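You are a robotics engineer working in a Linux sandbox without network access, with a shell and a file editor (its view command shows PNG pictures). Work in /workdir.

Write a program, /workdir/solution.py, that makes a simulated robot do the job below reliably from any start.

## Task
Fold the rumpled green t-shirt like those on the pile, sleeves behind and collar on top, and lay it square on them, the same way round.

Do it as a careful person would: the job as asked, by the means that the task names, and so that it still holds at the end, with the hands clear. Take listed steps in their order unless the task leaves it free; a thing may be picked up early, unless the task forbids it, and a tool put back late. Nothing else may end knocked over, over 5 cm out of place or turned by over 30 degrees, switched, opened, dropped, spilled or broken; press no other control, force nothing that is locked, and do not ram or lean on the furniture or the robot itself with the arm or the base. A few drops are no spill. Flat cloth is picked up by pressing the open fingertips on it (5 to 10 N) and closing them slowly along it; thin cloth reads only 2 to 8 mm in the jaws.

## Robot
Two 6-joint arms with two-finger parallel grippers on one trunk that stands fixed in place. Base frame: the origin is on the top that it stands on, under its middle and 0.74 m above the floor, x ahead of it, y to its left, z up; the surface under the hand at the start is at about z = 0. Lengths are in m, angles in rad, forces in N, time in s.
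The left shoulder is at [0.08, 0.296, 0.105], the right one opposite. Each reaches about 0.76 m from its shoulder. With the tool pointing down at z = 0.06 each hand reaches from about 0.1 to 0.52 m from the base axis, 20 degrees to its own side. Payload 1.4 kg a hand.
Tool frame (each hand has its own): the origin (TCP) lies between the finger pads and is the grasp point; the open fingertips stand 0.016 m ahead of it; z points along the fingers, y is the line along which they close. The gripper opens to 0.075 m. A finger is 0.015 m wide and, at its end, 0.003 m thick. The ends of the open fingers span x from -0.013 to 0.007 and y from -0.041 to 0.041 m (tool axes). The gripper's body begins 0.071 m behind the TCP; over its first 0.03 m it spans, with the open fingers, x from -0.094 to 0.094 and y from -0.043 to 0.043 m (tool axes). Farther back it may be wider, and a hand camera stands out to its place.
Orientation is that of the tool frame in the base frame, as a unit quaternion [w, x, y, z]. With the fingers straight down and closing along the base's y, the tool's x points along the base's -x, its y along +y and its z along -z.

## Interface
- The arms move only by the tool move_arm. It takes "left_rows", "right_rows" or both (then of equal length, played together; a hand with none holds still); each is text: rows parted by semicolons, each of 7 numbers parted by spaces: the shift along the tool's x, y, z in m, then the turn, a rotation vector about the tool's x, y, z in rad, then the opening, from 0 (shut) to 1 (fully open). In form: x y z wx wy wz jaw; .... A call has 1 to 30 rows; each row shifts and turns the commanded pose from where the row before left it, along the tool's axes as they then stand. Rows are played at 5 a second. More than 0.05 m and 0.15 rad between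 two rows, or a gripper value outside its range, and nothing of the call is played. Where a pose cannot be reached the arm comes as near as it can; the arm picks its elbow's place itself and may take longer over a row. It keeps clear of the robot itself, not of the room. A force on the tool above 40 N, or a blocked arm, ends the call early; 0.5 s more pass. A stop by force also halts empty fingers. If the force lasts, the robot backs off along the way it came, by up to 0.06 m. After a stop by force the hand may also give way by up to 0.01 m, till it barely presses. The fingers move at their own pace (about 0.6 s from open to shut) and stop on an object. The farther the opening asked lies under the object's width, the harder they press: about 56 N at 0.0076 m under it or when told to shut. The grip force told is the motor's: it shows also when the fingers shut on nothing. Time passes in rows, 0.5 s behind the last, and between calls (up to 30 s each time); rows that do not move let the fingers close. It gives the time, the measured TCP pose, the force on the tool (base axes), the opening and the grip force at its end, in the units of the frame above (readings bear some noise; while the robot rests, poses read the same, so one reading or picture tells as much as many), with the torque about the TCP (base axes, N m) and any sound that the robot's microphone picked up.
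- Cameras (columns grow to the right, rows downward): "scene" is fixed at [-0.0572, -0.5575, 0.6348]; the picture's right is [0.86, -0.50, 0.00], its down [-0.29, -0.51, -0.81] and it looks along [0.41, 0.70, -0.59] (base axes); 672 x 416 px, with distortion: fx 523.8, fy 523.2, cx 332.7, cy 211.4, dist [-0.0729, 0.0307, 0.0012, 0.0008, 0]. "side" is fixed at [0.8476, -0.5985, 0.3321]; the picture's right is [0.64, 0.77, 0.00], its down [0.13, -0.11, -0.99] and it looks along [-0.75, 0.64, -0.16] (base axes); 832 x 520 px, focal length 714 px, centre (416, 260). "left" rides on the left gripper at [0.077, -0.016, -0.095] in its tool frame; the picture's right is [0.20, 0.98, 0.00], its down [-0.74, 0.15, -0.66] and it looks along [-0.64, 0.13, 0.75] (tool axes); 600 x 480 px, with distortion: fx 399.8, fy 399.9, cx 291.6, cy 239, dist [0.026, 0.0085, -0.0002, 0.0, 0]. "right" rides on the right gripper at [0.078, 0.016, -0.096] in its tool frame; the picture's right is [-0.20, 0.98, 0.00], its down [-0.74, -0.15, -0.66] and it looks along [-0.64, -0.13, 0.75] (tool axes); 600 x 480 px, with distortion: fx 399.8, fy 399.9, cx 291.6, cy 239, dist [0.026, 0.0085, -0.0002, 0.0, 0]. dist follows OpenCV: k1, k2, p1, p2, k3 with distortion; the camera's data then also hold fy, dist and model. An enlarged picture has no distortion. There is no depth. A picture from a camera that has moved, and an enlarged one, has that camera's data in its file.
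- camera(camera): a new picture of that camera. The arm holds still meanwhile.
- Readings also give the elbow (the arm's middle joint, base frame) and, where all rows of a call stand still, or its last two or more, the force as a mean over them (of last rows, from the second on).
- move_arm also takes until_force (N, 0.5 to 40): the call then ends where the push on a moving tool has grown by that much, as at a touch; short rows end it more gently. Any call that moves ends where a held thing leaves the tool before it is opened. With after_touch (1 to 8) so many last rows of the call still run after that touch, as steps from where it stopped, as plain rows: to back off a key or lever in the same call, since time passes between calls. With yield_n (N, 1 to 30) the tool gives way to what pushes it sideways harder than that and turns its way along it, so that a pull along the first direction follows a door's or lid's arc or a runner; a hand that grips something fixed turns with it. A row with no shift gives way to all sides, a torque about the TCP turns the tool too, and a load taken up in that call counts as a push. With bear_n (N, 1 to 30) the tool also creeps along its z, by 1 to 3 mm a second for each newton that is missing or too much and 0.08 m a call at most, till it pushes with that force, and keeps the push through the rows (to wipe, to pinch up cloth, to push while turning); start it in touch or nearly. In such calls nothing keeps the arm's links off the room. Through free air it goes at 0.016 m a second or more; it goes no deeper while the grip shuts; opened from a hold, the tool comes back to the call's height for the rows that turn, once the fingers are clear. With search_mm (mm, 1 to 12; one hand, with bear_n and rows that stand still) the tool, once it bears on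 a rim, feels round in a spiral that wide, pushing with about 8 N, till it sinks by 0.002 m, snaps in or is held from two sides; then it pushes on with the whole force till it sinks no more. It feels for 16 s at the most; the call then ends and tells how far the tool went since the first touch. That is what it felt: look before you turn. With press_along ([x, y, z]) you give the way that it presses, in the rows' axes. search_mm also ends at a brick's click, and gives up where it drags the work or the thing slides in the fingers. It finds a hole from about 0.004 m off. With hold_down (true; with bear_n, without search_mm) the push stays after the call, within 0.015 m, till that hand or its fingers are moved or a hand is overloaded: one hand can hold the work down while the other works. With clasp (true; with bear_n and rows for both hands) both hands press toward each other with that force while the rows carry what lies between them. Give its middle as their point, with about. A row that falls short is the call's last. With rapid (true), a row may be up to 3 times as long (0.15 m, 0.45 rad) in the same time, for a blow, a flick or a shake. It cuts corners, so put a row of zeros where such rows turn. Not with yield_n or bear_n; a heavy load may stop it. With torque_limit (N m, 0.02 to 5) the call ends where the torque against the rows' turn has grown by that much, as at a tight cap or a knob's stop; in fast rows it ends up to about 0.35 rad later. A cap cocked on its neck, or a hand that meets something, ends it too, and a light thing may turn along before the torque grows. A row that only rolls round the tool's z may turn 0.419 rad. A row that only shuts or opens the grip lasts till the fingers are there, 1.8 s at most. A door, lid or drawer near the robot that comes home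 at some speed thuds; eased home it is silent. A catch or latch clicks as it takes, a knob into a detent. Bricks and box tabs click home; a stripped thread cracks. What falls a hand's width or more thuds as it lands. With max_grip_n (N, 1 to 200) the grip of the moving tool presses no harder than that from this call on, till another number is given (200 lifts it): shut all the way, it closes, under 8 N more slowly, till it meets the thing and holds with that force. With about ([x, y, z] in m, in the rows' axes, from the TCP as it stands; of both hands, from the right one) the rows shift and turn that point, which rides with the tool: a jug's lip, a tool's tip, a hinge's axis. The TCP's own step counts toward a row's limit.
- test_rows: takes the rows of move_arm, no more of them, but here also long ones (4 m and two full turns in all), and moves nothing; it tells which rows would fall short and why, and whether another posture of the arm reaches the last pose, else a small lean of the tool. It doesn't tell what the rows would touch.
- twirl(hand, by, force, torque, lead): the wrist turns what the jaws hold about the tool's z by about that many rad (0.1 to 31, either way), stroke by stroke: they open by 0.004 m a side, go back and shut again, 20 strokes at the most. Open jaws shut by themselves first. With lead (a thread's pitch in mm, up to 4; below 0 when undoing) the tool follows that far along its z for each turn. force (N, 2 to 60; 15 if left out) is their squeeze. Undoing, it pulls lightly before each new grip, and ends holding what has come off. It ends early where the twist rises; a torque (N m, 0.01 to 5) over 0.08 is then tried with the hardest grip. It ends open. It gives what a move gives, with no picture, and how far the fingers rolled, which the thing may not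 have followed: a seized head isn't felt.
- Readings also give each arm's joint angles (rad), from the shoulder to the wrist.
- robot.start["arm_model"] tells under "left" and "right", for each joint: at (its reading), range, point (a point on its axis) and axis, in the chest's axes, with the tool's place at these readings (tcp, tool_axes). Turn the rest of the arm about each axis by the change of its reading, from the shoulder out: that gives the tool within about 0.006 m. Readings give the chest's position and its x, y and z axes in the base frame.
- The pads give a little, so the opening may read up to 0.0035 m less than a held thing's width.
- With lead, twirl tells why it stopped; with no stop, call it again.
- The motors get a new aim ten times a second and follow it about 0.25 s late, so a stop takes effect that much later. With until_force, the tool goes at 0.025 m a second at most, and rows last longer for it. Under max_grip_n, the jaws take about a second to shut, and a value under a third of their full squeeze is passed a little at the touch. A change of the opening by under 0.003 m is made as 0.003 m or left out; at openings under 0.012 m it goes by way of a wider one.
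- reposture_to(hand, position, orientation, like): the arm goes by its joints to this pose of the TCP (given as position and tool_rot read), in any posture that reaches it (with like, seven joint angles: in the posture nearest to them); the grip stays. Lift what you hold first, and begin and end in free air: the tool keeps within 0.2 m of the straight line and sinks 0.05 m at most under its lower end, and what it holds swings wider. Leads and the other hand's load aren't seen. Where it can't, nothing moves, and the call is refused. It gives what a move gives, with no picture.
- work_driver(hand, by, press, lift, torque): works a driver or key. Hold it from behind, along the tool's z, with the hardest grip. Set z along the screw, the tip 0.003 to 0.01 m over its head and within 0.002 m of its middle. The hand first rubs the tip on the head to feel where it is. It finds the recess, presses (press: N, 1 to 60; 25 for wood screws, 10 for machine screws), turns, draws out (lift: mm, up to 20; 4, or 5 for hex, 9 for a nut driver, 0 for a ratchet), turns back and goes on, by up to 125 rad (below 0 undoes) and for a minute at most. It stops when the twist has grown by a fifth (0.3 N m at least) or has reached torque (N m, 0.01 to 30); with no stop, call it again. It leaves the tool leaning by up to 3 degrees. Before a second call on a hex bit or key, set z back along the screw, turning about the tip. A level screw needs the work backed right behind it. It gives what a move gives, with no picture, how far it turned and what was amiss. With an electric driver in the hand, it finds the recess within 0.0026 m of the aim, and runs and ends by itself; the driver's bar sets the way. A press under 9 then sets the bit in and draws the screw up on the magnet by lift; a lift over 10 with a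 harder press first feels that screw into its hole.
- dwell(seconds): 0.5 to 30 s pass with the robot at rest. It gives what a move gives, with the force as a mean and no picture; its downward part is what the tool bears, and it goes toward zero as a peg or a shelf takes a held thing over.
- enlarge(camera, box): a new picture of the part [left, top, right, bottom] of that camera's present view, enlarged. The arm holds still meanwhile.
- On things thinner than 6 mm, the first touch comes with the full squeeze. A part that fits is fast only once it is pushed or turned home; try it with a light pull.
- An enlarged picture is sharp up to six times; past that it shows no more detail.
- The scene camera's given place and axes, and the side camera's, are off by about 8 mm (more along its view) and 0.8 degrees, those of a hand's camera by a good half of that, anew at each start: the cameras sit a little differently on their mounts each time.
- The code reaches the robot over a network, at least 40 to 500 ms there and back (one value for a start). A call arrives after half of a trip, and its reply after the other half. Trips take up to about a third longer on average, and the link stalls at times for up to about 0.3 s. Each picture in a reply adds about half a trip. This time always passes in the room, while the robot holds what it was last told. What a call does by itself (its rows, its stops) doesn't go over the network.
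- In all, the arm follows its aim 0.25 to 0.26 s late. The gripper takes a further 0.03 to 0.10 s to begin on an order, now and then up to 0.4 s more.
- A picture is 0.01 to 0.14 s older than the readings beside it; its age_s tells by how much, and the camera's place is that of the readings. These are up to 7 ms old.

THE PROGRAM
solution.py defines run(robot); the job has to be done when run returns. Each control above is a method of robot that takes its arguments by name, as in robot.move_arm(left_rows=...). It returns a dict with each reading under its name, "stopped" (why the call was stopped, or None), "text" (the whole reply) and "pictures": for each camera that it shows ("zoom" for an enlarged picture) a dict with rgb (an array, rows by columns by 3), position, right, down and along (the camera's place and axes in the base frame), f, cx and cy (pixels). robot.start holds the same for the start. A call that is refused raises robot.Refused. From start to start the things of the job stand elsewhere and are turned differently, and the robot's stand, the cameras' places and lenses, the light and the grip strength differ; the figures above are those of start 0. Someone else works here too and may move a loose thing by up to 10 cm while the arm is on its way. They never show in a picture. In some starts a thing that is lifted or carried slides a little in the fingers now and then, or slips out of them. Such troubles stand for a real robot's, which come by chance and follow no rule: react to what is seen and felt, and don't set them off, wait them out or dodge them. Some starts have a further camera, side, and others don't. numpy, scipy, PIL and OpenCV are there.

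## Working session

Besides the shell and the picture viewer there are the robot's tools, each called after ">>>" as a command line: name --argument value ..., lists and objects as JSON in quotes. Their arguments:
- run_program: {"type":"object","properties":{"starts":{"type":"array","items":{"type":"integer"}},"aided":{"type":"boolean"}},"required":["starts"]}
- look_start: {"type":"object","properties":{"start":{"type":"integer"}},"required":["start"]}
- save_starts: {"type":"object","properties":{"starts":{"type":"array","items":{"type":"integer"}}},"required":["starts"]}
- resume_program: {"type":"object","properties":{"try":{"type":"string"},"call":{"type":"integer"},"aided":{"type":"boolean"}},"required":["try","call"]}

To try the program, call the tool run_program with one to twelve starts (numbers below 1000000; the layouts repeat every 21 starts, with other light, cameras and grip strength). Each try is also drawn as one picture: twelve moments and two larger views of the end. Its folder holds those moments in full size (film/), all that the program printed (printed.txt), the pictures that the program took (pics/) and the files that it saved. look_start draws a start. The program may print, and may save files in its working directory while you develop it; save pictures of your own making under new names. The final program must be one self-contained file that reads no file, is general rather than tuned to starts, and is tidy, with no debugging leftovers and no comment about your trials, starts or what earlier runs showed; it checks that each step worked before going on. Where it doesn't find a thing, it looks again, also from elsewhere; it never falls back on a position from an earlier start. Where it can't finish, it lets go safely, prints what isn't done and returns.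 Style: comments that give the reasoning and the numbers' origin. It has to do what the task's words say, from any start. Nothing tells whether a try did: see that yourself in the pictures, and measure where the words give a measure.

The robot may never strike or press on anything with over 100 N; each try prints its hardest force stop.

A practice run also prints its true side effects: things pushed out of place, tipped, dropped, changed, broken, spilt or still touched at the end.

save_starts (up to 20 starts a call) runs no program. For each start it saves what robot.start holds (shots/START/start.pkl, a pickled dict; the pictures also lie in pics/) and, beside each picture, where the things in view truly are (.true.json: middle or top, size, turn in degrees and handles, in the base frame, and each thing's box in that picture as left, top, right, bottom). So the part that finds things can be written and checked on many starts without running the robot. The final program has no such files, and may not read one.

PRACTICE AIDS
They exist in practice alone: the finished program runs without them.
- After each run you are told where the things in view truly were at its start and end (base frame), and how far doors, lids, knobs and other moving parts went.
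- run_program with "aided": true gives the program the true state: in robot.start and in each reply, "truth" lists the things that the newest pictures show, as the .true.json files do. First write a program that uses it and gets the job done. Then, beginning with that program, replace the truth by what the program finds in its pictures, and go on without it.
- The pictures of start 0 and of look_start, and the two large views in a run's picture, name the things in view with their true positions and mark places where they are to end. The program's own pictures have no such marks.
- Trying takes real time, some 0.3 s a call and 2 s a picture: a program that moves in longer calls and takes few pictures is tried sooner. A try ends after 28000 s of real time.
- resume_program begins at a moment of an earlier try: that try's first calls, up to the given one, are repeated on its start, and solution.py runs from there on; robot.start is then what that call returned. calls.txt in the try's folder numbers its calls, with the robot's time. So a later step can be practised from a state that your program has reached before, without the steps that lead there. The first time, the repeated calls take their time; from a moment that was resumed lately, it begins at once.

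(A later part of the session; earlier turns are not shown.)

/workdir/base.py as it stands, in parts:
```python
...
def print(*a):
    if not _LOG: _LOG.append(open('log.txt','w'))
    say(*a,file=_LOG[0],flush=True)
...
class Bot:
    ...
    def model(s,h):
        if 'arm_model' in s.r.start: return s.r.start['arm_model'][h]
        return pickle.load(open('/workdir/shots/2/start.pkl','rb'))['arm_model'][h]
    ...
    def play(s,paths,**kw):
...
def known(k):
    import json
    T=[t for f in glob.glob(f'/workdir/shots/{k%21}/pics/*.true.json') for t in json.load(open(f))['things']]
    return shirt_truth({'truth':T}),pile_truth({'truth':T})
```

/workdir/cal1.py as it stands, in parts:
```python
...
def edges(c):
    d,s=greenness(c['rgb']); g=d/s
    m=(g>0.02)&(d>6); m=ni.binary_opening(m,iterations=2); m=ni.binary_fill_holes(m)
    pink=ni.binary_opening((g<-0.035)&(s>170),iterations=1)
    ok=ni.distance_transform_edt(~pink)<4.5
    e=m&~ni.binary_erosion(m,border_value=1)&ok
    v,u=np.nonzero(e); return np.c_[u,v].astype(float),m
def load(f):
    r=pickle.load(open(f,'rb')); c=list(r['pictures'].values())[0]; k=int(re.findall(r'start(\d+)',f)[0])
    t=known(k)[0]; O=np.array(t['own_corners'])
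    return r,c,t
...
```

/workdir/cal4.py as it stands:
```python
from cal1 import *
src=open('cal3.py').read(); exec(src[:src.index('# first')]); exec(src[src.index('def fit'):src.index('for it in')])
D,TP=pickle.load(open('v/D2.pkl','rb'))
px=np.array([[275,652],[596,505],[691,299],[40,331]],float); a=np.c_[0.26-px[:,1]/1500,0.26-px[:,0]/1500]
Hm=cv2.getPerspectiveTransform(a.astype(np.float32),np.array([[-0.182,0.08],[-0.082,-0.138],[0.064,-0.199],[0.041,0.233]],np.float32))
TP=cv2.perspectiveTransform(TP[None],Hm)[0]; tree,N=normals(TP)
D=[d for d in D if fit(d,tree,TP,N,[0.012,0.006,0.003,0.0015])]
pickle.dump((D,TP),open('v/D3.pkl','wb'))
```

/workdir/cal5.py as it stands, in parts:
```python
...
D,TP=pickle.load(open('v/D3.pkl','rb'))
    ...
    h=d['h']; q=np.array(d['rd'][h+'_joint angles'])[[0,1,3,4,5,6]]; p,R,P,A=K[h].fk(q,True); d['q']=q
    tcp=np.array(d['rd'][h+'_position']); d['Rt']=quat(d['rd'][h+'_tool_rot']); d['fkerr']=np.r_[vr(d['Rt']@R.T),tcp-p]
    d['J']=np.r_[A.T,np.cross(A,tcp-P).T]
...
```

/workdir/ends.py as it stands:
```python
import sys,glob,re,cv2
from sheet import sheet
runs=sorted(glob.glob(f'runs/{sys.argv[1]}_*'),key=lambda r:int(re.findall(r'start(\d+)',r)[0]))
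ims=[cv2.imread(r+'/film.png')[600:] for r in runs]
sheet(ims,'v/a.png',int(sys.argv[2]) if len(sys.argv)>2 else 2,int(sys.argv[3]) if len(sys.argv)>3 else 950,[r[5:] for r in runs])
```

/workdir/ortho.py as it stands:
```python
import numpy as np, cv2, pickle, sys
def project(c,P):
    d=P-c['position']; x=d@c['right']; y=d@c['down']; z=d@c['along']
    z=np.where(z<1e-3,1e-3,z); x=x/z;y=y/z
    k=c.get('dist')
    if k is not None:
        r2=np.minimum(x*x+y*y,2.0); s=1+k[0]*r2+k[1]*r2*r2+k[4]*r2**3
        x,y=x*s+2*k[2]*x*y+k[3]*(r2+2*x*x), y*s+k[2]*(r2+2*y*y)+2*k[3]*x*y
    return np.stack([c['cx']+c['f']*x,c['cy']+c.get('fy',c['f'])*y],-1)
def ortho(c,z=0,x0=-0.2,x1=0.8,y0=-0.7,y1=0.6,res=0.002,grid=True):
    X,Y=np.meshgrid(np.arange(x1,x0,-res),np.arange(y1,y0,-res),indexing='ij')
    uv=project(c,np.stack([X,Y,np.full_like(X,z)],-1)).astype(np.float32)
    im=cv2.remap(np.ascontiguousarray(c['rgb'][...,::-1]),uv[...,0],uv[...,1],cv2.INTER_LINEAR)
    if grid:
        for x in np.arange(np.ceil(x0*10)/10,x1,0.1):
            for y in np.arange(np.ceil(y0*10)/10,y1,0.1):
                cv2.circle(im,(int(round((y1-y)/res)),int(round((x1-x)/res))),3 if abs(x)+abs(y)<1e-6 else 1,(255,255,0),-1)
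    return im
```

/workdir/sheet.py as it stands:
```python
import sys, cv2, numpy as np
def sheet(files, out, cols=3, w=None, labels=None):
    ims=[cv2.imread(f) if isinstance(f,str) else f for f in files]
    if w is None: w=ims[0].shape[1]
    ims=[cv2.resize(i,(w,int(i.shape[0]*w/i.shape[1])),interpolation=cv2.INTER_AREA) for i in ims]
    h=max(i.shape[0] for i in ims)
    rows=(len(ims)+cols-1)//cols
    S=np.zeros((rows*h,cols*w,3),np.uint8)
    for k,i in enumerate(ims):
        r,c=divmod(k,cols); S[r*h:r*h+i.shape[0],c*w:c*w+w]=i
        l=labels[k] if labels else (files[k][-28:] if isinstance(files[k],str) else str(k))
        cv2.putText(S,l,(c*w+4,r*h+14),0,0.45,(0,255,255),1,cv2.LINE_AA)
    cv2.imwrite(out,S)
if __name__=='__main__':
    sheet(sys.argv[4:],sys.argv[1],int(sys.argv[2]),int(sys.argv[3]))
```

```bash
cd /workdir; python - <<'E'
s=open('cal4.py').read()
a=s.index('Hm=');b=s.index('tree,N=')
s=s[:a]+"""Q=np.array([[-0.182,0.08],[-0.082,-0.138],[0.064,-0.199],[0.041,0.233]]); za=a@[1,1j]; zq=Q@[1,1j]
c=np.linalg.lstsq(np.c_[za,np.ones(4)],zq,rcond=None)[0]; print(abs(c[0]),np.degrees(np.angle(c[0])),c[1],(za*c[0]+c[1]-zq).round(4))
z=(TP@[1,1j])*c[0]+c[1]; TP=np.c_[z.real,z.imag]
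"""+s[b:]
open('cal4.py','w').write(s)
E
python cal4.py; python cal5.py
```

```text
1.0105093414275237 -0.04690208249815359 (-0.0015132856685519146+0.0010422673405529712j) [ 0.004 -0.0013j  0.0029+0.0003j -0.0044-0.0028j -0.0026+0.0038j]
172 fk err [0.0011 0.0013 0.0012 0.0002 0.0002 0.0002]
raw mean [-0.3 -0.8 -0.2] [ 3. -2. -0.] sd [2.3 2.6 1.7] [7. 9. 8.]
joints [0.66 0.78 0.57] [6.2 4.9 3.9]
joints+cam [0.55 0.58 0.52] [3.3 3.  3.1]
    _003_left_high 231 [-0.1  0.6  0.9] [4. 1. 2.] [-0.3  0.8 -1.1  0.4  0.2  0.8]
    _005_left_high 227 [-1.4 -0.7  0.9] [-5.  3. 10.] [-0.7 -0.8 -1.5  0.3 -0.7  1.5]
    _007_left_high 241 [-0.6  1.   0.5] [ 6.  5. -2.] [-1.8  0.5  0.2  0.3 -1.5 -0.6]
    _010_left_high 215 [ 1.4 -0.7  0.4] [-10. -13.   8.] [ 7.9  4.7 -4.3  6.3  5.4  8.5]
    _014_left_high 227 [-0.2 -0.3 -0.7] [-3.  3.  2.] [ 0.1 -0.7 -0.   0.6 -0.2 -0.7]
    c_016_left_low 155 [-0.4 -0.2 -0.3] [ 0.  3. -4.] [-0.6 -1.   1.8 -1.3 -0.1 -0.9]
    c_018_left_low 172 [-0.3 -0.1 -0.4] [-2. -1. -2.] [ 0.3 -0.5  0.8 -0.6 -0.2 -0.1]
    c_020_left_low 209 [0.4 2.  1.4] [4. 1. 7.] [-1.4  1.9 -3.5  3.2 -1.3 -0. ]
    c_022_left_low 272 [ 1.  -0.2  0.3] [-5. -0. -1.] [ 1.2  0.3 -0.3  1.1  0.7  1.5]
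    c_024_left_low 140 [-0.  -0.8 -0. ] [-2. -0.  1.] [ 0.5 -0.9  1.  -0.8  0.5  0.4]
0 left 10 [ 1.1 -1.3  0.3 -3.3  2.3  0.9] [-0.8 -0.4  0.1] [ 7. -6. -8.] [ 0.0019  0.0018  0.0048 -0.0025]
    030_right_high 307 [ 0.5  0.6 -0.1] [ 3.  2. -2.] [ 0.2  0.1  0.7 -1.  -0.2  0.9]
    032_right_high 287 [ 0.8 -0.5  0.1] [ 4.  0. -4.] [-0.9 -0.6  2.2 -1.9 -1.2 -0.3]
    034_right_high 265 [ 0.1  0.5 -0.6] [-0.  3.  2.] [ 0.9  0.  -0.3 -0.3  0.8  1.7]
    037_right_high 222 [2.9 0.2 1.1] [ 12. -20.  -9.] [-10.9  -8.    6.9 -10.1  -7.1 -12.9]
    039_right_high 138 [2.4 0.  0.9] [  7. -19.  -2.] [-3.  -6.5  8.  -6.6 -2.2 -4.4]
    041_right_high 300 [ 0.2 -0.4  0.1] [-0. -4. -3.] [-0.9 -1.1  1.4 -0.3 -0.2 -1.1]
    _043_right_low 237 [-0.2  0.1  0. ] [ 3. -1.  4.] [-0.5  0.7 -1.6  1.1  0.1 -0.5]
    _045_right_low 274 [ 0.5 -0.1  0.4] [ 2. -0.  1.] [-0.5 -0.1 -0.2 -0.1 -0.4 -0.8]
    _047_right_low 207 [-1.2  0.2 -0.4] [4. 5. 6.] [ 0.2  2.6 -4.4  2.9  0.5  0.6]
    _049_right_low 213 [-0.8 -2.4  2.6] [ 4. -2. -6.] [ 0.4 -0.4  1.8 -2.2  2.4 -2.3]
    _051_right_low 339 [-0.2  0.4  0.9] [-1. -1.  1.] [-0.1  0.1 -0.4  0.9 -0.2 -1.1]
0 right 11 [-1.7  4.4  0.6  4.2  1.2 -1.6] [ 0.1 -0.2  0. ] [-2. -2.  1.] [-0.0038 -0.0092  0.0026 -0.0047]
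2 left 10 [-0.8  1.8 -3.2  1.7 -1.2  0.3] [-0.4 -0.4  0. ] [-3. -2.  4.] [0.0021 0.0022 0.0045 0.0034]
2 right 11 [ 0.4 -2.  -0.7 -1.6  1.8 -0.7] [-0.2 -0.2 -0.1] [-7.  3.  2.] [0.0023 0.0076 0.0071 0.0019]
4 left 10 [ 0.4 -1.3 -0.4 -3.5 -1.3 -0.8] [-0.1 -0.7  0.1] [ 1. -2. -6.] [ 0.0021  0.006  -0.0005 -0.0005]
4 right 11 [ 1.  -3.4  1.1 -4.   0.6  0.6] [-0.5 -0.4 -0. ] [-4.  1.  2.] [0.0037 0.0071 0.0087 0.0046]
6 left 11 [ 0.9 -1.9  0.6 -3.3  0.3 -1.6] [-0.1 -0.1  0. ] [ 1.  1. -8.] [0.004  0.0033 0.0071 0.0087]
6 right 11 [ 0.1 -1.   0.3 -1.1  0.5 -2.3] [ 0.2  0.3 -0.2] [-0.  3.  0.] [0.0016 0.0014 0.007  0.0049]
    _003_left_high 291 [-0.2 -0.  -0. ] [ 1.  0. -1.] [-0.2  0.   0.4 -0.4 -0.3 -0.1]
    _005_left_high 272 [ 0.  -0.4 -0.3] [-2. -1.  3.] [ 0.4  0.  -0.7  0.3  0.1 -0.1]
    _007_left_high 237 [-0.1  0.1 -0.1] [ 2. -1.  1.] [-0.1  0.6 -0.7  0.1 -0.2 -0. ]
    _010_left_high 167 [0.4 0.1 0. ] [ 0.  1. -2.] [-0.1 -0.2  0.6 -0.1 -0.  -0.2]
    _012_left_high 153 [ 0.5  0.2 -0.1] [-0. -3. -2.] [ 0.2  0.8 -0.6  0.6  0.   0.2]
    _014_left_high 209 [ 0.6 -0.2 -0.2] [-5.  1.  2.] [ 1.4 -0.5 -0.4  0.8  0.9  1.1]
    c_016_left_low 162 [-0.1  0.3  0.5] [-0.  2.  2.] [-0.5 -0.2 -0.2  0.5 -0.2 -0.1]
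    c_018_left_low 228 [ 0.  -0.2  0.2] [-1. -2.  0.] [ 0.5 -0.2  0.1 -0.2  0.1  0.6]
    c_020_left_low 164 [ 0.4 -1.   0.9] [ 1.  1. -0.] [ 0.3 -0.4  0.5 -0.4  1.   1.2]
    c_022_left_low 195 [-0.8 -2.5 -0.3] [-1.  8. -7.] [ 0.4 -3.5  5.9 -4.3  1.9  0. ]
    c_024_left_low 262 [-0.2 -0.4  0.1] [-0. -2.  1.] [ 0.4 -0.2  0.  -0.4  0.1  0.5]
9 left 11 [-0.6  0.9 -2.2 -0.2 -1.2 -1.1] [-0.2 -0.5  0.2] [-1. -7.  2.] [ 0.0027  0.0035  0.0047 -0.0077]
    030_right_high 243 [ 0.5  0.2 -0.4] [ 2. -5.  2.] [-2.   0.6 -0.8  1.2 -1.5 -1.3]
    032_right_high 253 [ 0.2 -0.2 -0.4] [-6.  1.  4.] [ 0.1 -0.6 -1.1  1.1  0.2  0.6]
    034_right_high 196 [0.3 1.4 0.4] [15. -2. -2.] [-2.2  3.8 -3.2  1.8 -2.2 -2. ]
    037_right_high 290 [-1.9 -0.7 -0. ] [-8.  8.  1.] [ 6.4  2.8 -1.7  4.7  4.5  6.3]
    041_right_high 209 [ 0.1 -0.2 -0.1] [-4. -0. -2.] [ 1.  -0.9  1.  -0.6  0.4  1.1]
    _043_right_low 191 [-0.1  0.2 -0.2] [ 1.  2. -2.] [ 0.1  0.5  0.  -0.4 -0.1  0.3]
    _045_right_low 205 [ 0.2 -0.1 -0.1] [-0.  1. -0.] [ 0.1 -0.1  0.2 -0.2 -0.1  0.2]
    _047_right_low 212 [ 0.3 -0.7  0.4] [-0. -3. -2.] [-0.  -1.1  1.6 -1.1  0.4 -0.4]
    _049_right_low 184 [-0.1  0.1  0.5] [-1. -1.  1.] [ 0.  -0.2  0.   0.2 -0.1 -0.5]
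    _051_right_low 166 [-3.1 -3.3 -2.2] [-8.  6. 14.] [ 3.9 -1.5 -1.   1.   5.   5.6]
9 right 10 [ 1.5 -3.2 -0.4 -3.5  1.9  0. ] [-0.5 -0.2  0.1] [ 2. -2. -3.] [ 0.0062  0.0087  0.0105 -0.0057]
14 left 11 [ 0.8  0.6 -1.5 -1.   0.9 -1.4] [ 0.1 -0.8  0.1] [ 2. -1. -1.] [ 0.0011  0.0021 -0.0059  0.0063]
14 right 9 [-1.5 -2.8  0.9 -0.1 -0.4  3. ] [0.2 0.2 0.2] [-2. -6.  2.] [ 0.003  -0.0002  0.0156  0.0126]
15 left 11 [-2.6  1.6 -0.5  2.8 -1.1 -2.9] [-0.8  0.1  0. ] [-0.  2. -3.] [-0.0014  0.0007  0.012  -0.0129]
15 right 11 [-1.2  0.4  0.9  0.4 -0.7 -3.7] [ 0.4 -0.1 -0.2] [-4.  4. -1.] [ 0.001  -0.0047  0.0072  0.005 ]
19 left 12 [-1.8  5.  -3.8  4.5  0.3 -2.4] [-1.  -0.7 -0. ] [-2.  3.  5.] [-0.0011 -0.0021  0.007  -0.0084]
19 right 12 [ 0.3 -0.1 -1.   1.   3.8 -2. ] [ 0.1  0.5 -0. ] [-1. -1. -5.] [0.0004 0.0019 0.0118 0.0043]
+compl [0.51 0.46 0.56] [2.9 2.7 2.6]
+gain [0.5  0.4  0.45] [2.6 2.6 2.6]
+base [0.48 0.45 0.51] [2.2 2.4 2.4]
```

```bash
cd /workdir
python show.py 012_start0,012_start1,012_start2,012_start11 r "(right_flat|right_strip|left_pre|right_pre)" 4 1920
```

```text
['runs/012_start0', 'runs/012_start1', 'runs/012_start2', 'runs/012_start11'] 16
```

View /workdir/v/a.png

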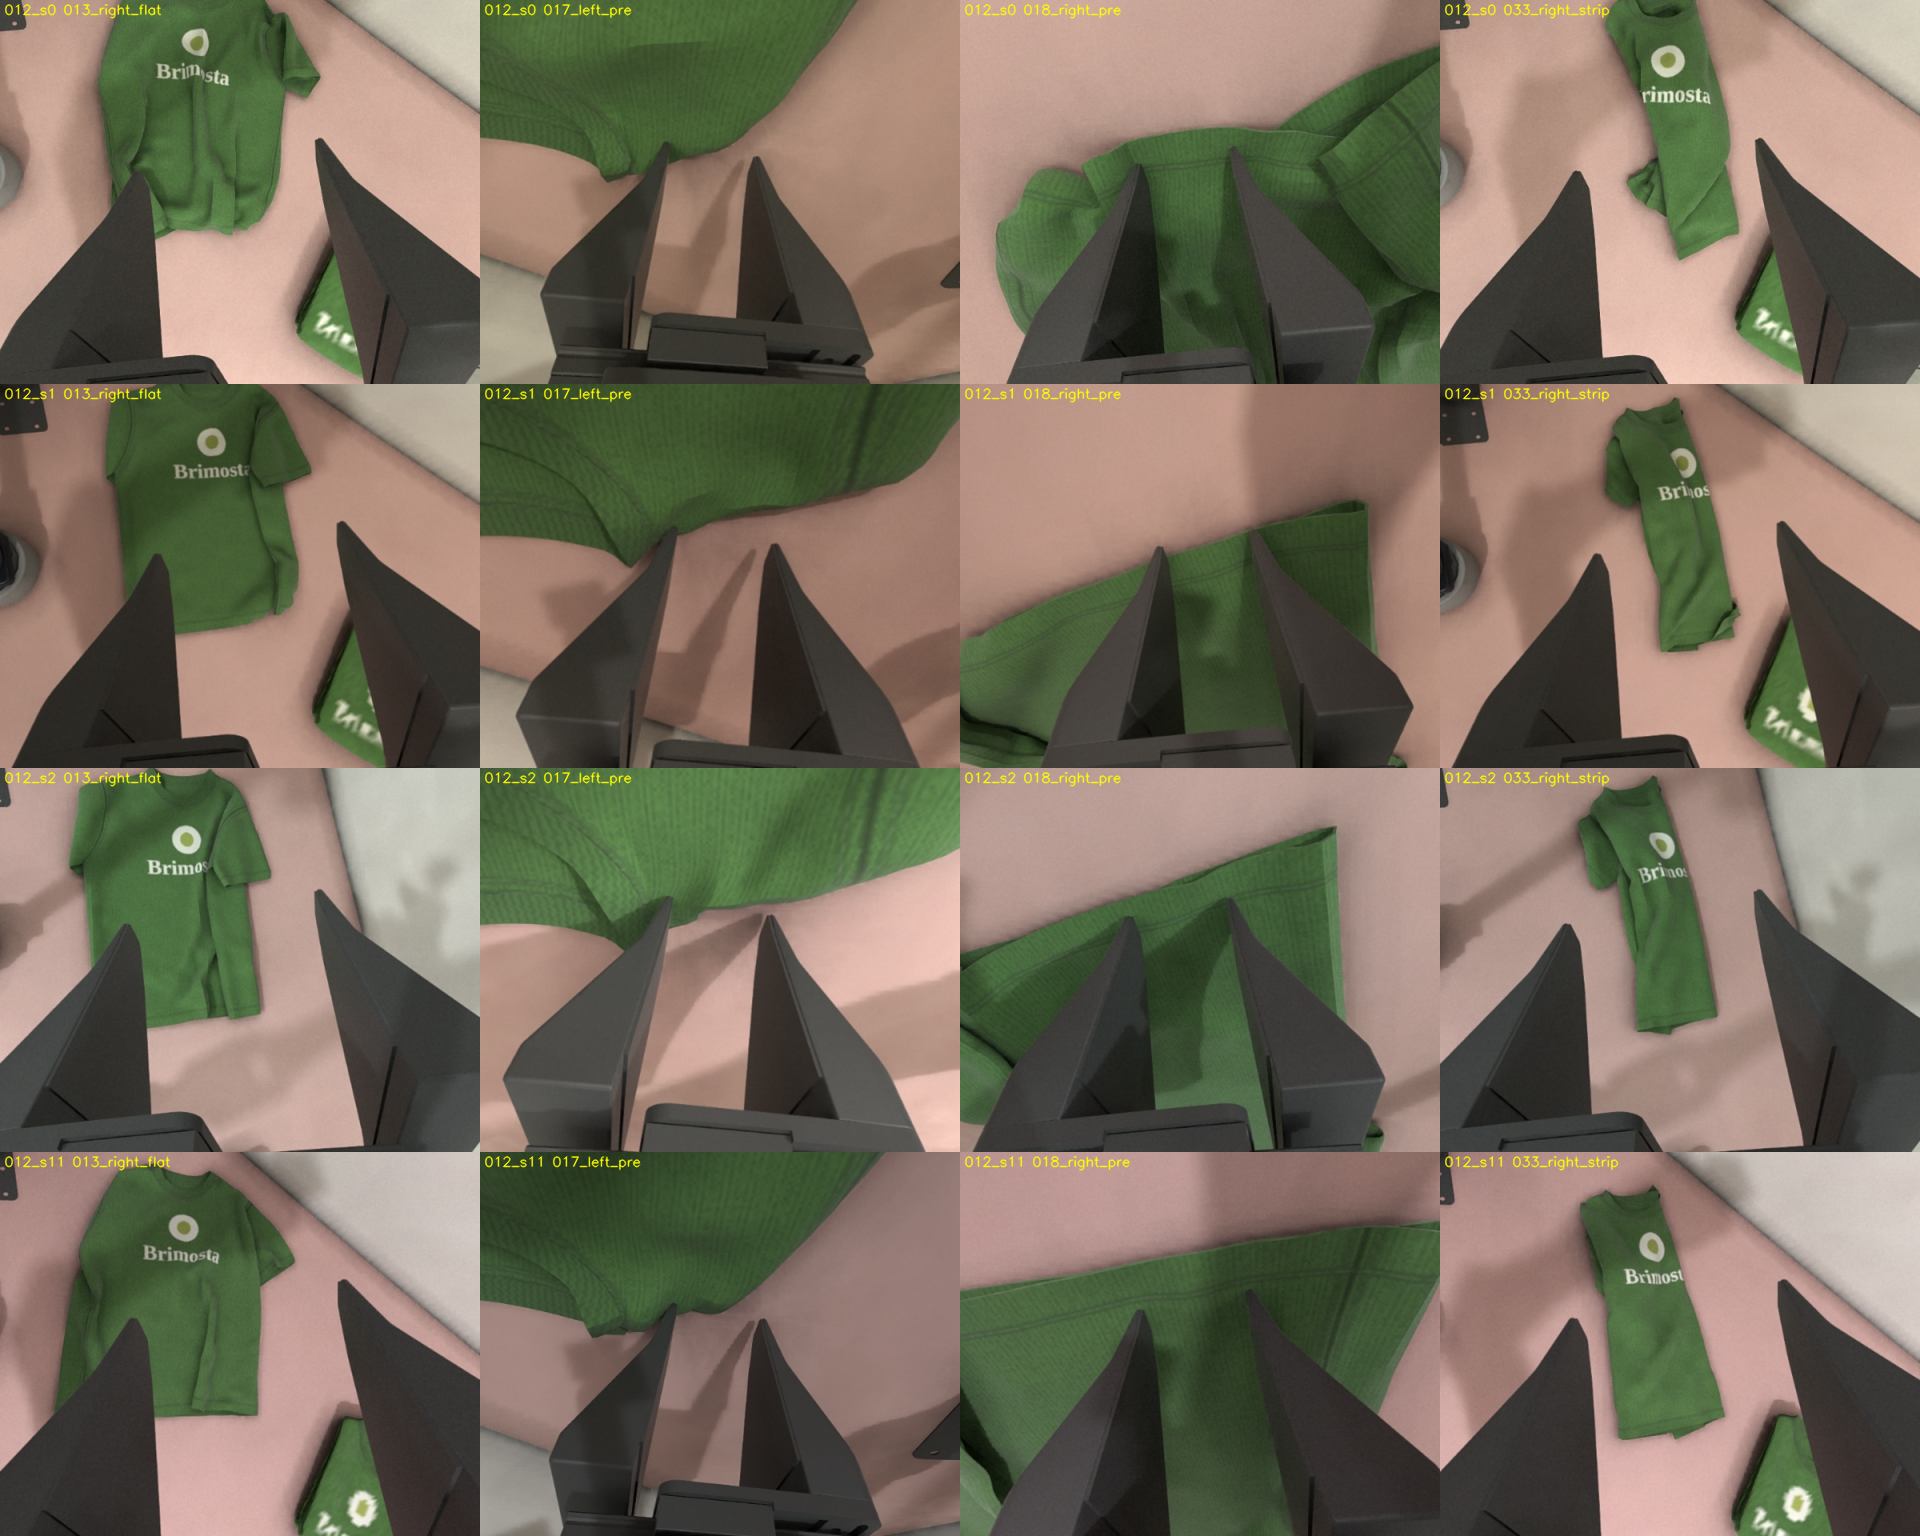

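```bash
mkdir -p /workdir/src; cd /workdir; cat > src/a_geometry.py <<'E'
import cv2
import numpy as np
from scipy import ndimage
from scipy.spatial import cKDTree
from scipy.spatial.transform import Rotation

HANDS = ("left", "right")
SIDE = {"left": 1, "right": -1}
UP = np.array([0.0, 0.0, 1.0])
TIP = 0.016        # the fingertips stand this far ahead of the TCP
FULL_GAP = 0.075   # the gripper's whole opening


class Trouble(Exception):
    """A step did not work out."""


# ---------------------------------------------------------------- geometry

def vec(*numbers):
    return np.array(numbers, float)


def turn(rotvec):
    return cv2.Rodrigues(np.array(rotvec, float))[0]


def rotvec(matrix):
    return Rotation.from_matrix(matrix).as_rotvec()


def along(degrees):
    """The level unit vector with this heading."""
    return vec(np.cos(np.radians(degrees)), np.sin(np.radians(degrees)), 0)


def heading(v):
    return np.degrees(np.arctan2(v[1], v[0]))


def wrap(degrees):
    return (degrees + 180) % 360 - 180


def tool(yaw, lean=0.0, toward=0.0):
    """Fingers down, closing across the heading `yaw`; then the tips lean toward a heading."""
    down = turn(np.radians(yaw) * UP) @ np.diag([-1.0, 1.0, -1.0])
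    return turn(np.radians(lean) * along(toward - 90)) @ down


class Arm:
    """One arm's kinematics, from the model that the robot gives."""

    MOVING = [0, 1, 3, 4, 5, 6]   # the third of the seven readings belongs to no joint

    def __init__(self, model, chest):
        self.rest = np.array(model["at"])[self.MOVING]
        self.points = np.array(model["point"])[self.MOVING] + chest
        axes = np.array(model["axis"])[self.MOVING]
        self.axes = axes / np.linalg.norm(axes, axis=1, keepdims=True)
        self.tcp = np.array(model["tcp"]) + chest
        self.tool_axes = Rotation.from_matrix(np.array(model["tool_axes"]).T).as_matrix()
        # The margin keeps a trailing or sagging arm off its joints' ends.
        self.low, self.high = (np.array(model["range"])[self.MOVING] + [0.06, -0.06]).T
        self.foot = self.points[0] * [1, 1, 0]
        self.offset = np.zeros(6)   # true joint angles less the readings
        self.mount = np.zeros(6)    # the camera's true turn and shift on its mount

    def chain(self, q):
        """The tool's place and axes, and each joint's place and axis."""
        rot, shift, points, axes = np.eye(3), np.zeros(3), [], []
        for point, axis, angle in zip(self.points, self.axes, q - self.rest):
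            points.append(rot @ point + shift)
            axes.append(rot @ axis)
            step = turn(axis * angle)
            shift = rot @ (point - step @ point) + shift
            rot = rot @ step
        return rot @ self.tcp + shift, rot @ self.tool_axes, np.array(points), np.array(axes)

    def pose(self, q):
        return self.chain(q)[:2]

    def solve(self, place, axes, q):
        """True joint angles for a pose, from the guess q; at a joint's end the lean gives way."""
        weight = 0.02   # m per rad: the place counts far more than the lean
        low, high = self.low + self.offset, self.high + self.offset
        q = np.clip(q, low, high)
        for _ in range(40):
            p, rot, points, hinges = self.chain(q)
            error = np.r_[place - p, weight * rotvec(axes @ rot.T)]
            jacobian = np.r_[np.cross(hinges, p - points).T, weight * hinges.T]
            free = np.ones(6, bool)
            for _ in range(3):
                j = jacobian * free
                step = np.linalg.solve(j.T @ j + 2e-5 * np.eye(6), j.T @ error)
                stuck = ((q <= low) & (step < 0)) | ((q >= high) & (step > 0))
                if not stuck.any():
                    break
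                free &= ~stuck
            size = np.abs(step).max()
            q = np.clip(q + step * 0.3 / max(size, 0.3), low, high)
            if size < 1e-3:
                break
        return q

E
cat > src/c_vision.py <<'E'

# ---------------------------------------------------------------- seeing

CLOTH_Z = 0.003   # the outline of two flat layers of cloth lies about this high


class View:
    """A hand camera's picture, sorted into green cloth, bare table and the rest."""

    def __init__(self, arm, readings, gap, picture):
        self.arm, self.readings, self.rgb = arm, readings, picture["rgb"]
        self.lens = np.array([[picture["f"], 0, picture["cx"]],
                              [0, picture.get("fy", picture["f"]), picture["cy"]], [0, 0, 1]])
        self.dist = np.array(picture.get("dist", np.zeros(5)), float)
        self.play = np.zeros(6)   # this posture's own turn and shift, from the joints' slack
        p, rot = arm.pose(readings)
        axes = np.array([picture["right"], picture["down"], picture["along"]]).T
        self.axes_on_tool = rot.T @ Rotation.from_matrix(axes).as_matrix()
        self.place_on_tool = rot.T @ (np.array(picture["position"]) - p)

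        # Colour shares, not levels, so that shadows and exposure do not matter.
        smooth = cv2.GaussianBlur(self.rgb.astype(np.float32), (0, 0), 0.8)
        tint = (smooth[..., 1] - smooth[..., 0]) / (smooth.sum(2) + 20)
        self.clear = ~self._own_hand(gap)
        self.cloth = ndimage.binary_opening((tint > 0.03) & self.clear, iterations=2)
        self.table = ndimage.binary_opening((tint < -0.035) & self.clear)
        # The print is a hole in the green that has no table in it.
        holes, count = ndimage.label(ndimage.binary_fill_holes(self.cloth) & ~self.cloth)
        self.cloth |= holes > 0
        self.table &= ~self.cloth

        edge = self.cloth & ~ndimage.binary_erosion(self.cloth, border_value=1)
        edge &= ndimage.distance_transform_edt(~self.table) < 4.5
        edge &= ndimage.distance_transform_edt(self.clear) > 4
        rows, cols = (a[::4] for a in np.nonzero(edge))
        blur = cv2.GaussianBlur(self.cloth.astype(np.float32), (0, 0), 3)
        inward = np.stack([g[rows, cols] for g in np.gradient(blur)[::-1]], 1)
        inward /= np.linalg.norm(inward, axis=1, keepdims=True) + 1e-9
        pixels = np.c_[cols, rows].astype(float)
        self.edge_rays = self.rays(pixels)
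        self.tangent_rays = self.rays(pixels + inward[:, ::-1] * [1, -1])

    def _own_hand(self, gap):
        """The pixels that the fingers and the gripper's body may cover."""
        mask = np.zeros(self.rgb.shape[:2], np.uint8)
        # A finger's outline in tool axes: (z, least x, most x, thickness).
        sections = ((TIP, -0.008, 0.004, 0.003), (-0.02, -0.02, 0.015, 0.012),
                    (-0.06, -0.036, 0.036, 0.028))
        for side in (-1, 1):
            corners = [(x, side * (gap / 2 + y), z) for z, x0, x1, thick in sections
                       for x in (x0, x1) for y in (0, thick)]
            pixels = self._pixels((np.array(corners) - self.place_on_tool) @ self.axes_on_tool)
            cv2.fillConvexPoly(mask, cv2.convexHull(pixels.astype(np.int32)), 1)
        mask[int(0.86 * len(mask)):] = 1
        # 14 pixels cover the mount's 5 mm of error at the fingers' distance.
        return ndimage.distance_transform_edt(mask == 0) < 14

    def _pixels(self, seen):
        depth = np.maximum(seen[..., 2], 1e-3)
        x, y = seen[..., 0] / depth, seen[..., 1] / depth
        k1, k2, p1, p2, k3 = self.dist
        r2 = np.minimum(x * x + y * y, 2.0)
        scale = 1 + r2 * (k1 + r2 * (k2 + r2 * k3))
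        x, y = (x * scale + 2 * p1 * x * y + p2 * (r2 + 2 * x * x),
                y * scale + p1 * (r2 + 2 * y * y) + 2 * p2 * x * y)
        return np.stack([x, y], -1) * np.diag(self.lens)[:2] + self.lens[:2, 2]

    def rays(self, pixels):
        if len(pixels) == 0:
            return np.zeros((0, 3))
        flat = cv2.undistortPoints(pixels[:, None], self.lens, self.dist)[:, 0]
        return np.c_[flat, np.ones(len(flat))]

    def camera(self):
        """The camera's true place and axes, as well as they are known."""
        p, rot = self.arm.pose(self.readings + self.arm.offset)
        p, rot = p + self.play[3:], turn(self.play[:3]) @ rot
        return (p + rot @ (self.place_on_tool + self.arm.mount[3:]),
                rot @ turn(self.arm.mount[:3]) @ self.axes_on_tool)

    def project(self, points):
        place, axes = self.camera()
        return self._pixels((points - place) @ axes)

    def outline(self, z=CLOTH_Z):
        """The cloth's edge cast on the level z: points and their unit normals."""
        place, axes = self.camera()
        cast = []
        for rays in (self.edge_rays, self.tangent_rays):
            way = rays @ axes.T
            cast.append(place + way * (z - place[2]) / np.minimum(way[:, 2:], -1e-3))
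        normals = np.cross(cast[1] - cast[0], UP)
        return cast[0], normals / (np.linalg.norm(normals, axis=1, keepdims=True) + 1e-12)


def pair_up(points, normals, others, other_normals, reach):
    """Indices of outline points that lie within reach of each other and face the same way."""
    if len(points) == 0 or len(others) == 0:
        return np.zeros(0, int), np.zeros(0, int)
    tree = cKDTree(np.c_[others, reach * other_normals])
    distance, nearest = tree.query(np.c_[points, reach * normals])
    near = np.flatnonzero(distance < reach)
    return near, nearest[near]


def calibrate(views):
    """Find the joints' offsets and the cameras' mounts that make all views' outlines agree.

    Returns for each view the share of its outline that other views confirm within 4 mm.
    """
    arms = list(dict.fromkeys(view.arm for view in views))
    first_play = 12 * len(arms)
    # What to expect: joints 2 degrees off, mounts 0.5 degrees and 3 mm, as the robot's
    # description has it; a posture's own slack is a fraction of that.
    spread = np.r_[np.tile([0.04] * 6 + [0.006] * 3 + [0.003] * 3, len(arms)),
                   np.tile([0.008] * 3 + [0.002] * 3, len(views))]
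    x = np.zeros(len(spread))
    for reach in np.r_[np.geomspace(0.08, 0.004, 14), 0.004, 0.004]:
        for i, arm in enumerate(arms):
            arm.offset, arm.mount = x[12 * i:12 * i + 6], x[12 * i + 6:12 * i + 12]
        outlines, slopes = [], []
        prior = np.diag(spread ** -2)
        for k, view in enumerate(views):
            own = slice(first_play + 6 * k, first_play + 6 * k + 6)
            view.play = x[own]
            tcp, rot, joints, hinges = view.arm.chain(view.readings + view.arm.offset)
            place = view.camera()[0]
            # How the camera turns and shifts with each unknown.
            motion = np.zeros((6, len(x)))
            i = 12 * arms.index(view.arm)
            motion[:, i:i + 6] = np.r_[hinges.T, np.cross(hinges, place - joints).T]
            motion[:3, i + 6:i + 9] = motion[3:, i + 9:i + 12] = rot
            motion[:, own] = np.eye(6)
            motion[3:, own][:, :3] = np.cross(np.eye(3), place - tcp).T
            # The fingertips themselves are only some millimetres off.
            tip = np.zeros((3, len(x)))
            tip[:, i:i + 6] = np.cross(hinges, tcp - joints).T
            prior += tip.T @ tip / (0.008 ** 2 * len(views))
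            points, normals = view.outline()
            ray = points - place
            # A ray's foot slides along the ray to stay on the table.
            felt = normals - UP * ((normals * ray).sum(1) / ray[:, 2])[:, None]
            outlines.append((points, normals))
            slopes.append(np.c_[np.cross(ray, felt), felt] @ motion)
        normal, gradient = prior.copy(), prior @ x
        confirmed = [np.zeros(len(points), bool) for points, _ in outlines]
        for a, b in zip(*np.triu_indices(len(views), 1)):
            i, j = pair_up(*outlines[a], *outlines[b], reach)
            miss = ((outlines[a][0][i] - outlines[b][0][j]) * outlines[b][1][j]).sum(1)
            # Neighbouring points err alike, so each counts for little.
            weight = 0.3 / len(views) / ((reach / 4) ** 2 + miss ** 2)
            slope = slopes[a][i] - slopes[b][j]
            normal += slope.T @ (slope * weight[:, None])
            gradient += slope.T @ (miss * weight)
            confirmed[a][i] = confirmed[b][j] = True
        x = x - np.linalg.solve(normal, gradient)
    return np.array([c.mean() if len(c) else 0.0 for c in confirmed])

E
cat > cal6.py <<'E'
import pickle,glob,re,time,sys
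exec(open('src/a_geometry.py').read()); exec(open('src/c_vision.py').read())
from sheet import sheet
M=pickle.load(open('shots/2/start.pkl','rb'))['arm_model']
D,TP=pickle.load(open('v/D3.pkl','rb')); tree=cKDTree(TP); Df={d['f']:d for d in D}
def mk(f,arms):
    r=pickle.load(open(f,'rb')); h='left' if '_left_' in f else 'right'; rd=r['readings']
    v=View(arms[h],np.array(rd[h+'_joint angles'])[Arm.MOVING],rd[h+'_finger_gap'],r['pictures'][h]); v.f=f; return v
ims=[]
for k in (0,2,4,6,9,14,15,19):
    arms={h:Arm(M[h],vec(0,0,.1049)) for h in HANDS}
    fs=sorted(f for f in glob.glob(f'runs/011_start{k}/pic_*.pkl') if re.search('high|low',f)); t=time.time()
    A=[mk(f,arms) for f in fs]; t1=time.time()-t
    for v in A[::12]:
        im=v.rgb[...,::-1].copy(); im[~v.clear]=im[~v.clear]//2+[100,0,0]; ims.append(im)
    for use in eval(sys.argv[1]):
        for v in A: v.play=np.zeros(6)
        vs=[v for i,v in enumerate(A) if i%12 in use]; t=time.time(); c=calibrate(vs)
        err=[];tips=[]
        for v in A:
            d=Df[v.f]; P=((v.outline()[0]-d['o'])@d['A'])[:,:2]; e=tree.query(P)[0]; err.append(np.percentile(e[e<0.05],70))
        err=np.array(err)*1e3; u=np.array([i%12 in use for i in range(24)]); low=np.arange(24)%12>5
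        print(k,use,f'{t1:.1f} {time.time()-t:.1f}s conf',c.min().round(2),np.median(c).round(2),'used',np.median(err[u]).round(1),'unused low',err[~u&low].round(),'high',err[~u&~low].round())
sheet(ims,'v/a.png',6,320)
E
python cal6.py "[(0,2,3,6,7,10),(0,1,4,5,7,8,10)]"
```

```text
0 (0, 2, 3, 6, 7, 10) 1.5 0.3s conf 0.7 0.91 used 11.2 unused low [13. 10. 14. 10. 17. 11.] high [19.  5. 11. 11.  8.  5.]
0 (0, 1, 4, 5, 7, 8, 10) 1.5 0.5s conf 0.76 0.94 used 9.0 unused low [13. 11. 12. 11. 16. 10.] high [10.  5. 10.  4.]
2 (0, 2, 3, 6, 7, 10) 1.5 0.4s conf 0.78 0.97 used 3.3 unused low [5. 3. 5. 7. 7. 8.] high [6. 2. 4. 8. 4. 4.]
2 (0, 1, 4, 5, 7, 8, 10) 1.5 0.5s conf 0.78 0.99 used 1.8 unused low [3. 2. 4. 2. 5. 5.] high [2. 2. 1. 2.]
4 (0, 2, 3, 6, 7, 10) 1.2 0.3s conf 0.78 0.93 used 11.5 unused low [12. 14. 12. 11. 11. 14.] high [ 9. 15. 11. 12. 14. 10.]
4 (0, 1, 4, 5, 7, 8, 10) 1.2 0.4s conf 0.78 0.9 used 13.5 unused low [15. 15. 13. 13. 12. 16.] high [16. 14. 15. 14.]
6 (0, 2, 3, 6, 7, 10) 1.2 0.4s conf 0.81 0.94 used 4.6 unused low [ 6. 11.  3.  3.  3.  3.] high [ 3.  9.  5. 10.  6.  5.]
6 (0, 1, 4, 5, 7, 8, 10) 1.2 0.5s conf 0.79 0.96 used 6.2 unused low [ 6. 10.  4.  4.  4.  3.] high [7. 6. 7. 5.]
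9 (0, 2, 3, 6, 7, 10) 1.3 0.3s conf 0.74 0.92 used 3.2 unused low [2. 3. 5. 6. 6. 2.] high [6. 5. 3. 3. 6. 4.]
9 (0, 1, 4, 5, 7, 8, 10) 1.3 0.4s conf 0.63 0.9 used 4.9 unused low [3. 3. 6. 3. 5. 3.] high [5. 2. 6. 4.]
14 (0, 2, 3, 6, 7, 10) 1.3 0.3s conf 0.67 0.93 used 2.9 unused low [3. 3. 2. 3. 4. 3.] high [3. 5. 4. 4. 6. 5.]
14 (0, 1, 4, 5, 7, 8, 10) 1.3 0.5s conf 0.8 0.94 used 6.8 unused low [4. 5. 5. 5. 6. 7.] high [9. 6. 8. 6.]
15 (0, 2, 3, 6, 7, 10) 1.3 0.4s conf 0.66 0.96 used 7.9 unused low [11. 10. 12.  8.  7.  8.] high [12.  6.  7. 11.  5.  6.]
15 (0, 1, 4, 5, 7, 8, 10) 1.3 0.5s conf 0.83 0.95 used 6.5 unused low [ 9.  9. 10.  7.  7.  7.] high [5. 7. 7. 5.]
19 (0, 2, 3, 6, 7, 10) 1.3 0.3s conf 0.77 0.96 used 10.6 unused low [15. 14. 17. 11.  9.  7.] high [13. 11.  9. 18.  9.  9.]
19 (0, 1, 4, 5, 7, 8, 10) 1.3 0.4s conf 0.85 0.96 used 9.1 unused low [12. 14. 16.  8.  9.  6.] high [7. 9. 8. 9.]
```

View /workdir/v/a.png

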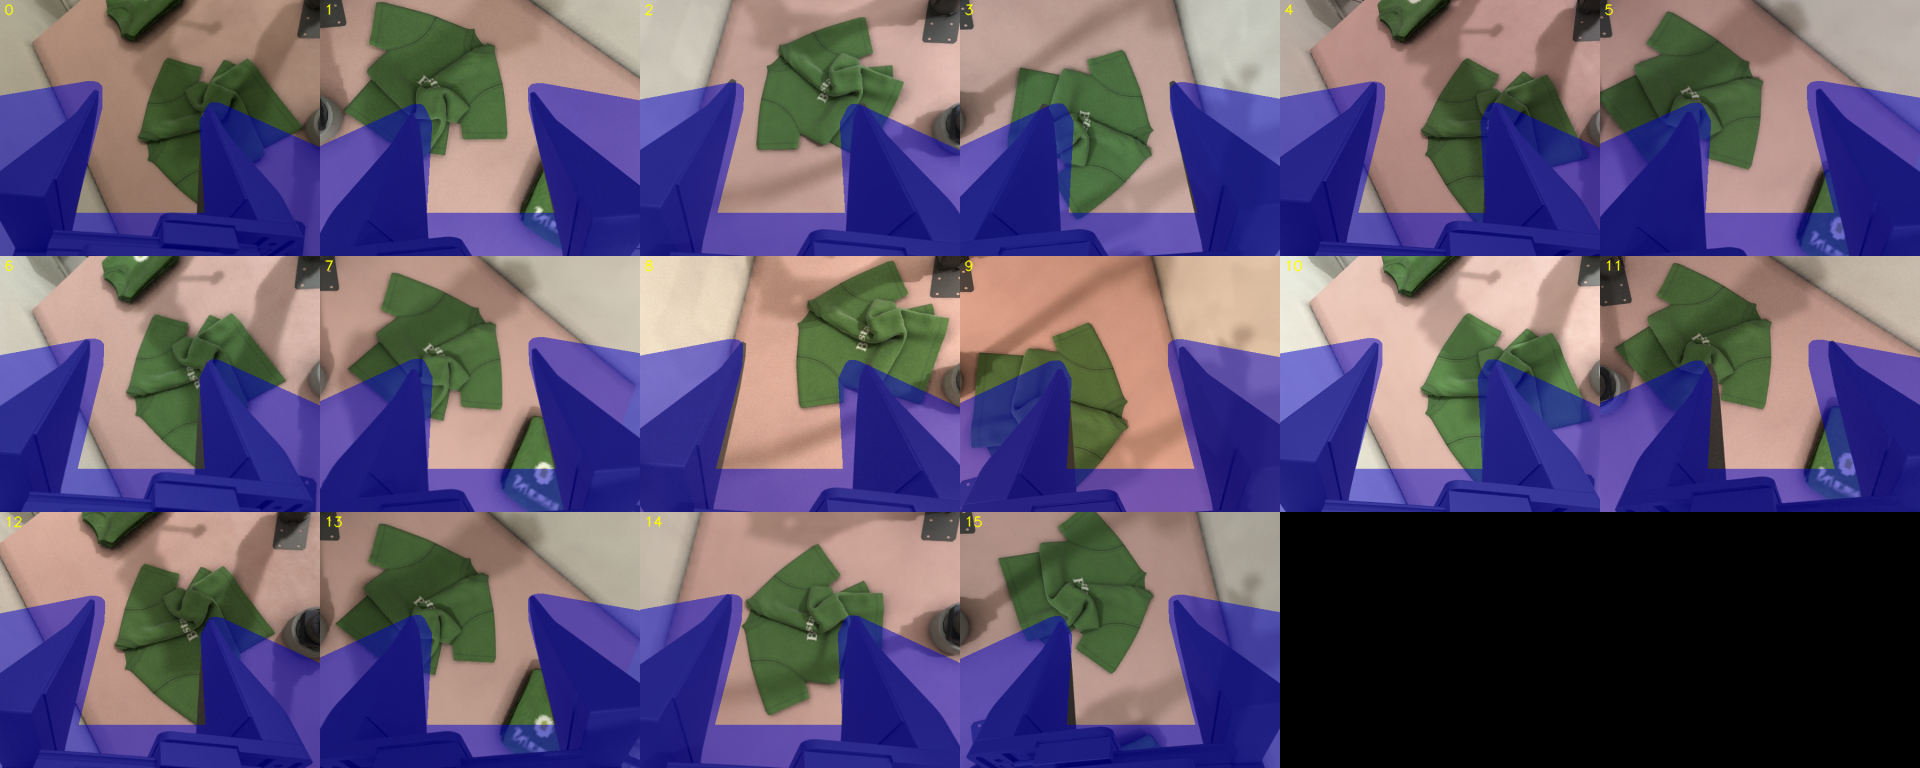

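```bash
cd /workdir; cat > t2.py <<'E'
import pickle,glob,re,time,sys
exec(open('src/a_geometry.py').read()); exec(open('src/c_vision.py').read())
from sheet import sheet
M=pickle.load(open('shots/2/start.pkl','rb'))['arm_model']
exec(open('cal6.py').read().split('def mk')[1].split('ims=[]')[0].join(['def mk','']))
ims=[]
for k in (0,2,4,6,9,14,15,19):
    arms={h:Arm(M[h],vec(0,0,.1049)) for h in HANDS}
    for h in HANDS:
        fs=sorted(f for f in glob.glob(f'runs/011_start{k}/pic_*_{h}_*.pkl') if re.search('high|low',f))
        A=[mk(fs[i],arms) for i in (0,1,4,5,7,8,10)]
        f=np.array([cv2.GaussianBlur(v.rgb.astype(np.float32),(0,0),1.0) for v in A])
        # brightest colour channel of second brightest view
        top=np.sort(f.max(3),0)[-2]
        ims.append(cv2.cvtColor(top.astype(np.uint8),cv2.COLOR_GRAY2BGR))
        th,_=cv2.threshold(top.astype(np.uint8),0,1,cv2.THRESH_OTSU)
        m=top<th; lab,n=ndimage.label(m); m=np.isin(lab,np.unique(lab[-1][lab[-1]>0]))
        ims[-1][m&~ndimage.binary_erosion(m,iterations=2)]=(0,0,255)
        v=A[0]; out=[]
        for s in(-1,1):
            uv=v._pixels((vec(-0.003,s*0.039,TIP)-v.place_on_tool)@v.axes_on_tool)
            cv2.circle(ims[-1],tuple(uv.astype(int)),4,(0,255,0),-1)
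            r,c=np.nonzero(m); near=np.hypot(c-uv[0],r-uv[1])<50; r,c=r[near],c[near]; t=r<r.min()+4
            out+=[c[t].mean()-uv[0],r.min()-uv[1]]
        print(k,h,th,np.round(out),v.place_on_tool.round(4))
sheet(ims,'v/a.png',6,320)
E
python t2.py
```

```text
0 left 118.0 [  5. -17.  -0. -50.] [ 0.0768 -0.0159 -0.0958]
0 right 140.0 [-17. -11. -10. -15.] [ 0.0778  0.016  -0.0963]
2 left 131.0 [ -3. -40.  -7. -50.] [ 0.0779 -0.017  -0.0957]
2 right 126.0 [  0. -50. -13. -34.] [ 0.0778  0.0152 -0.0958]
4 left 125.0 [ -4. -31.  -0. -50.] [ 0.0778 -0.0168 -0.097 ]
4 right 126.0 [-19. -13.   4. -19.] [ 0.0772  0.0166 -0.0965]
6 left 137.0 [-14. -31.  -0. -50.] [ 0.0781 -0.0169 -0.0965]
6 right 142.0 [ 32. -38.  -7. -12.] [ 0.0775  0.0157 -0.0965]
9 left 139.0 [ 18. -27.  34. -23.] [ 0.0786 -0.0157 -0.0962]
9 right 137.0 [  0. -14.   8. -18.] [ 0.0778  0.0162 -0.0952]
14 left 164.0 [  4. -24.   0. -49.] [ 0.0783 -0.0153 -0.0972]
14 right 136.0 [ 17. -24.  25. -30.] [ 0.0783  0.016  -0.0961]
15 left 132.0 [ 27. -28.   0. -49.] [ 0.0784 -0.0171 -0.0958]
15 right 119.0 [ 19. -47. -11. -29.] [ 0.0776  0.0157 -0.096 ]
19 left 134.0 [ -5. -31.  -0. -49.] [ 0.0784 -0.0157 -0.0967]
19 right 127.0 [ 20. -45.  -4. -23.] [ 0.0776  0.0164 -0.095 ]
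```

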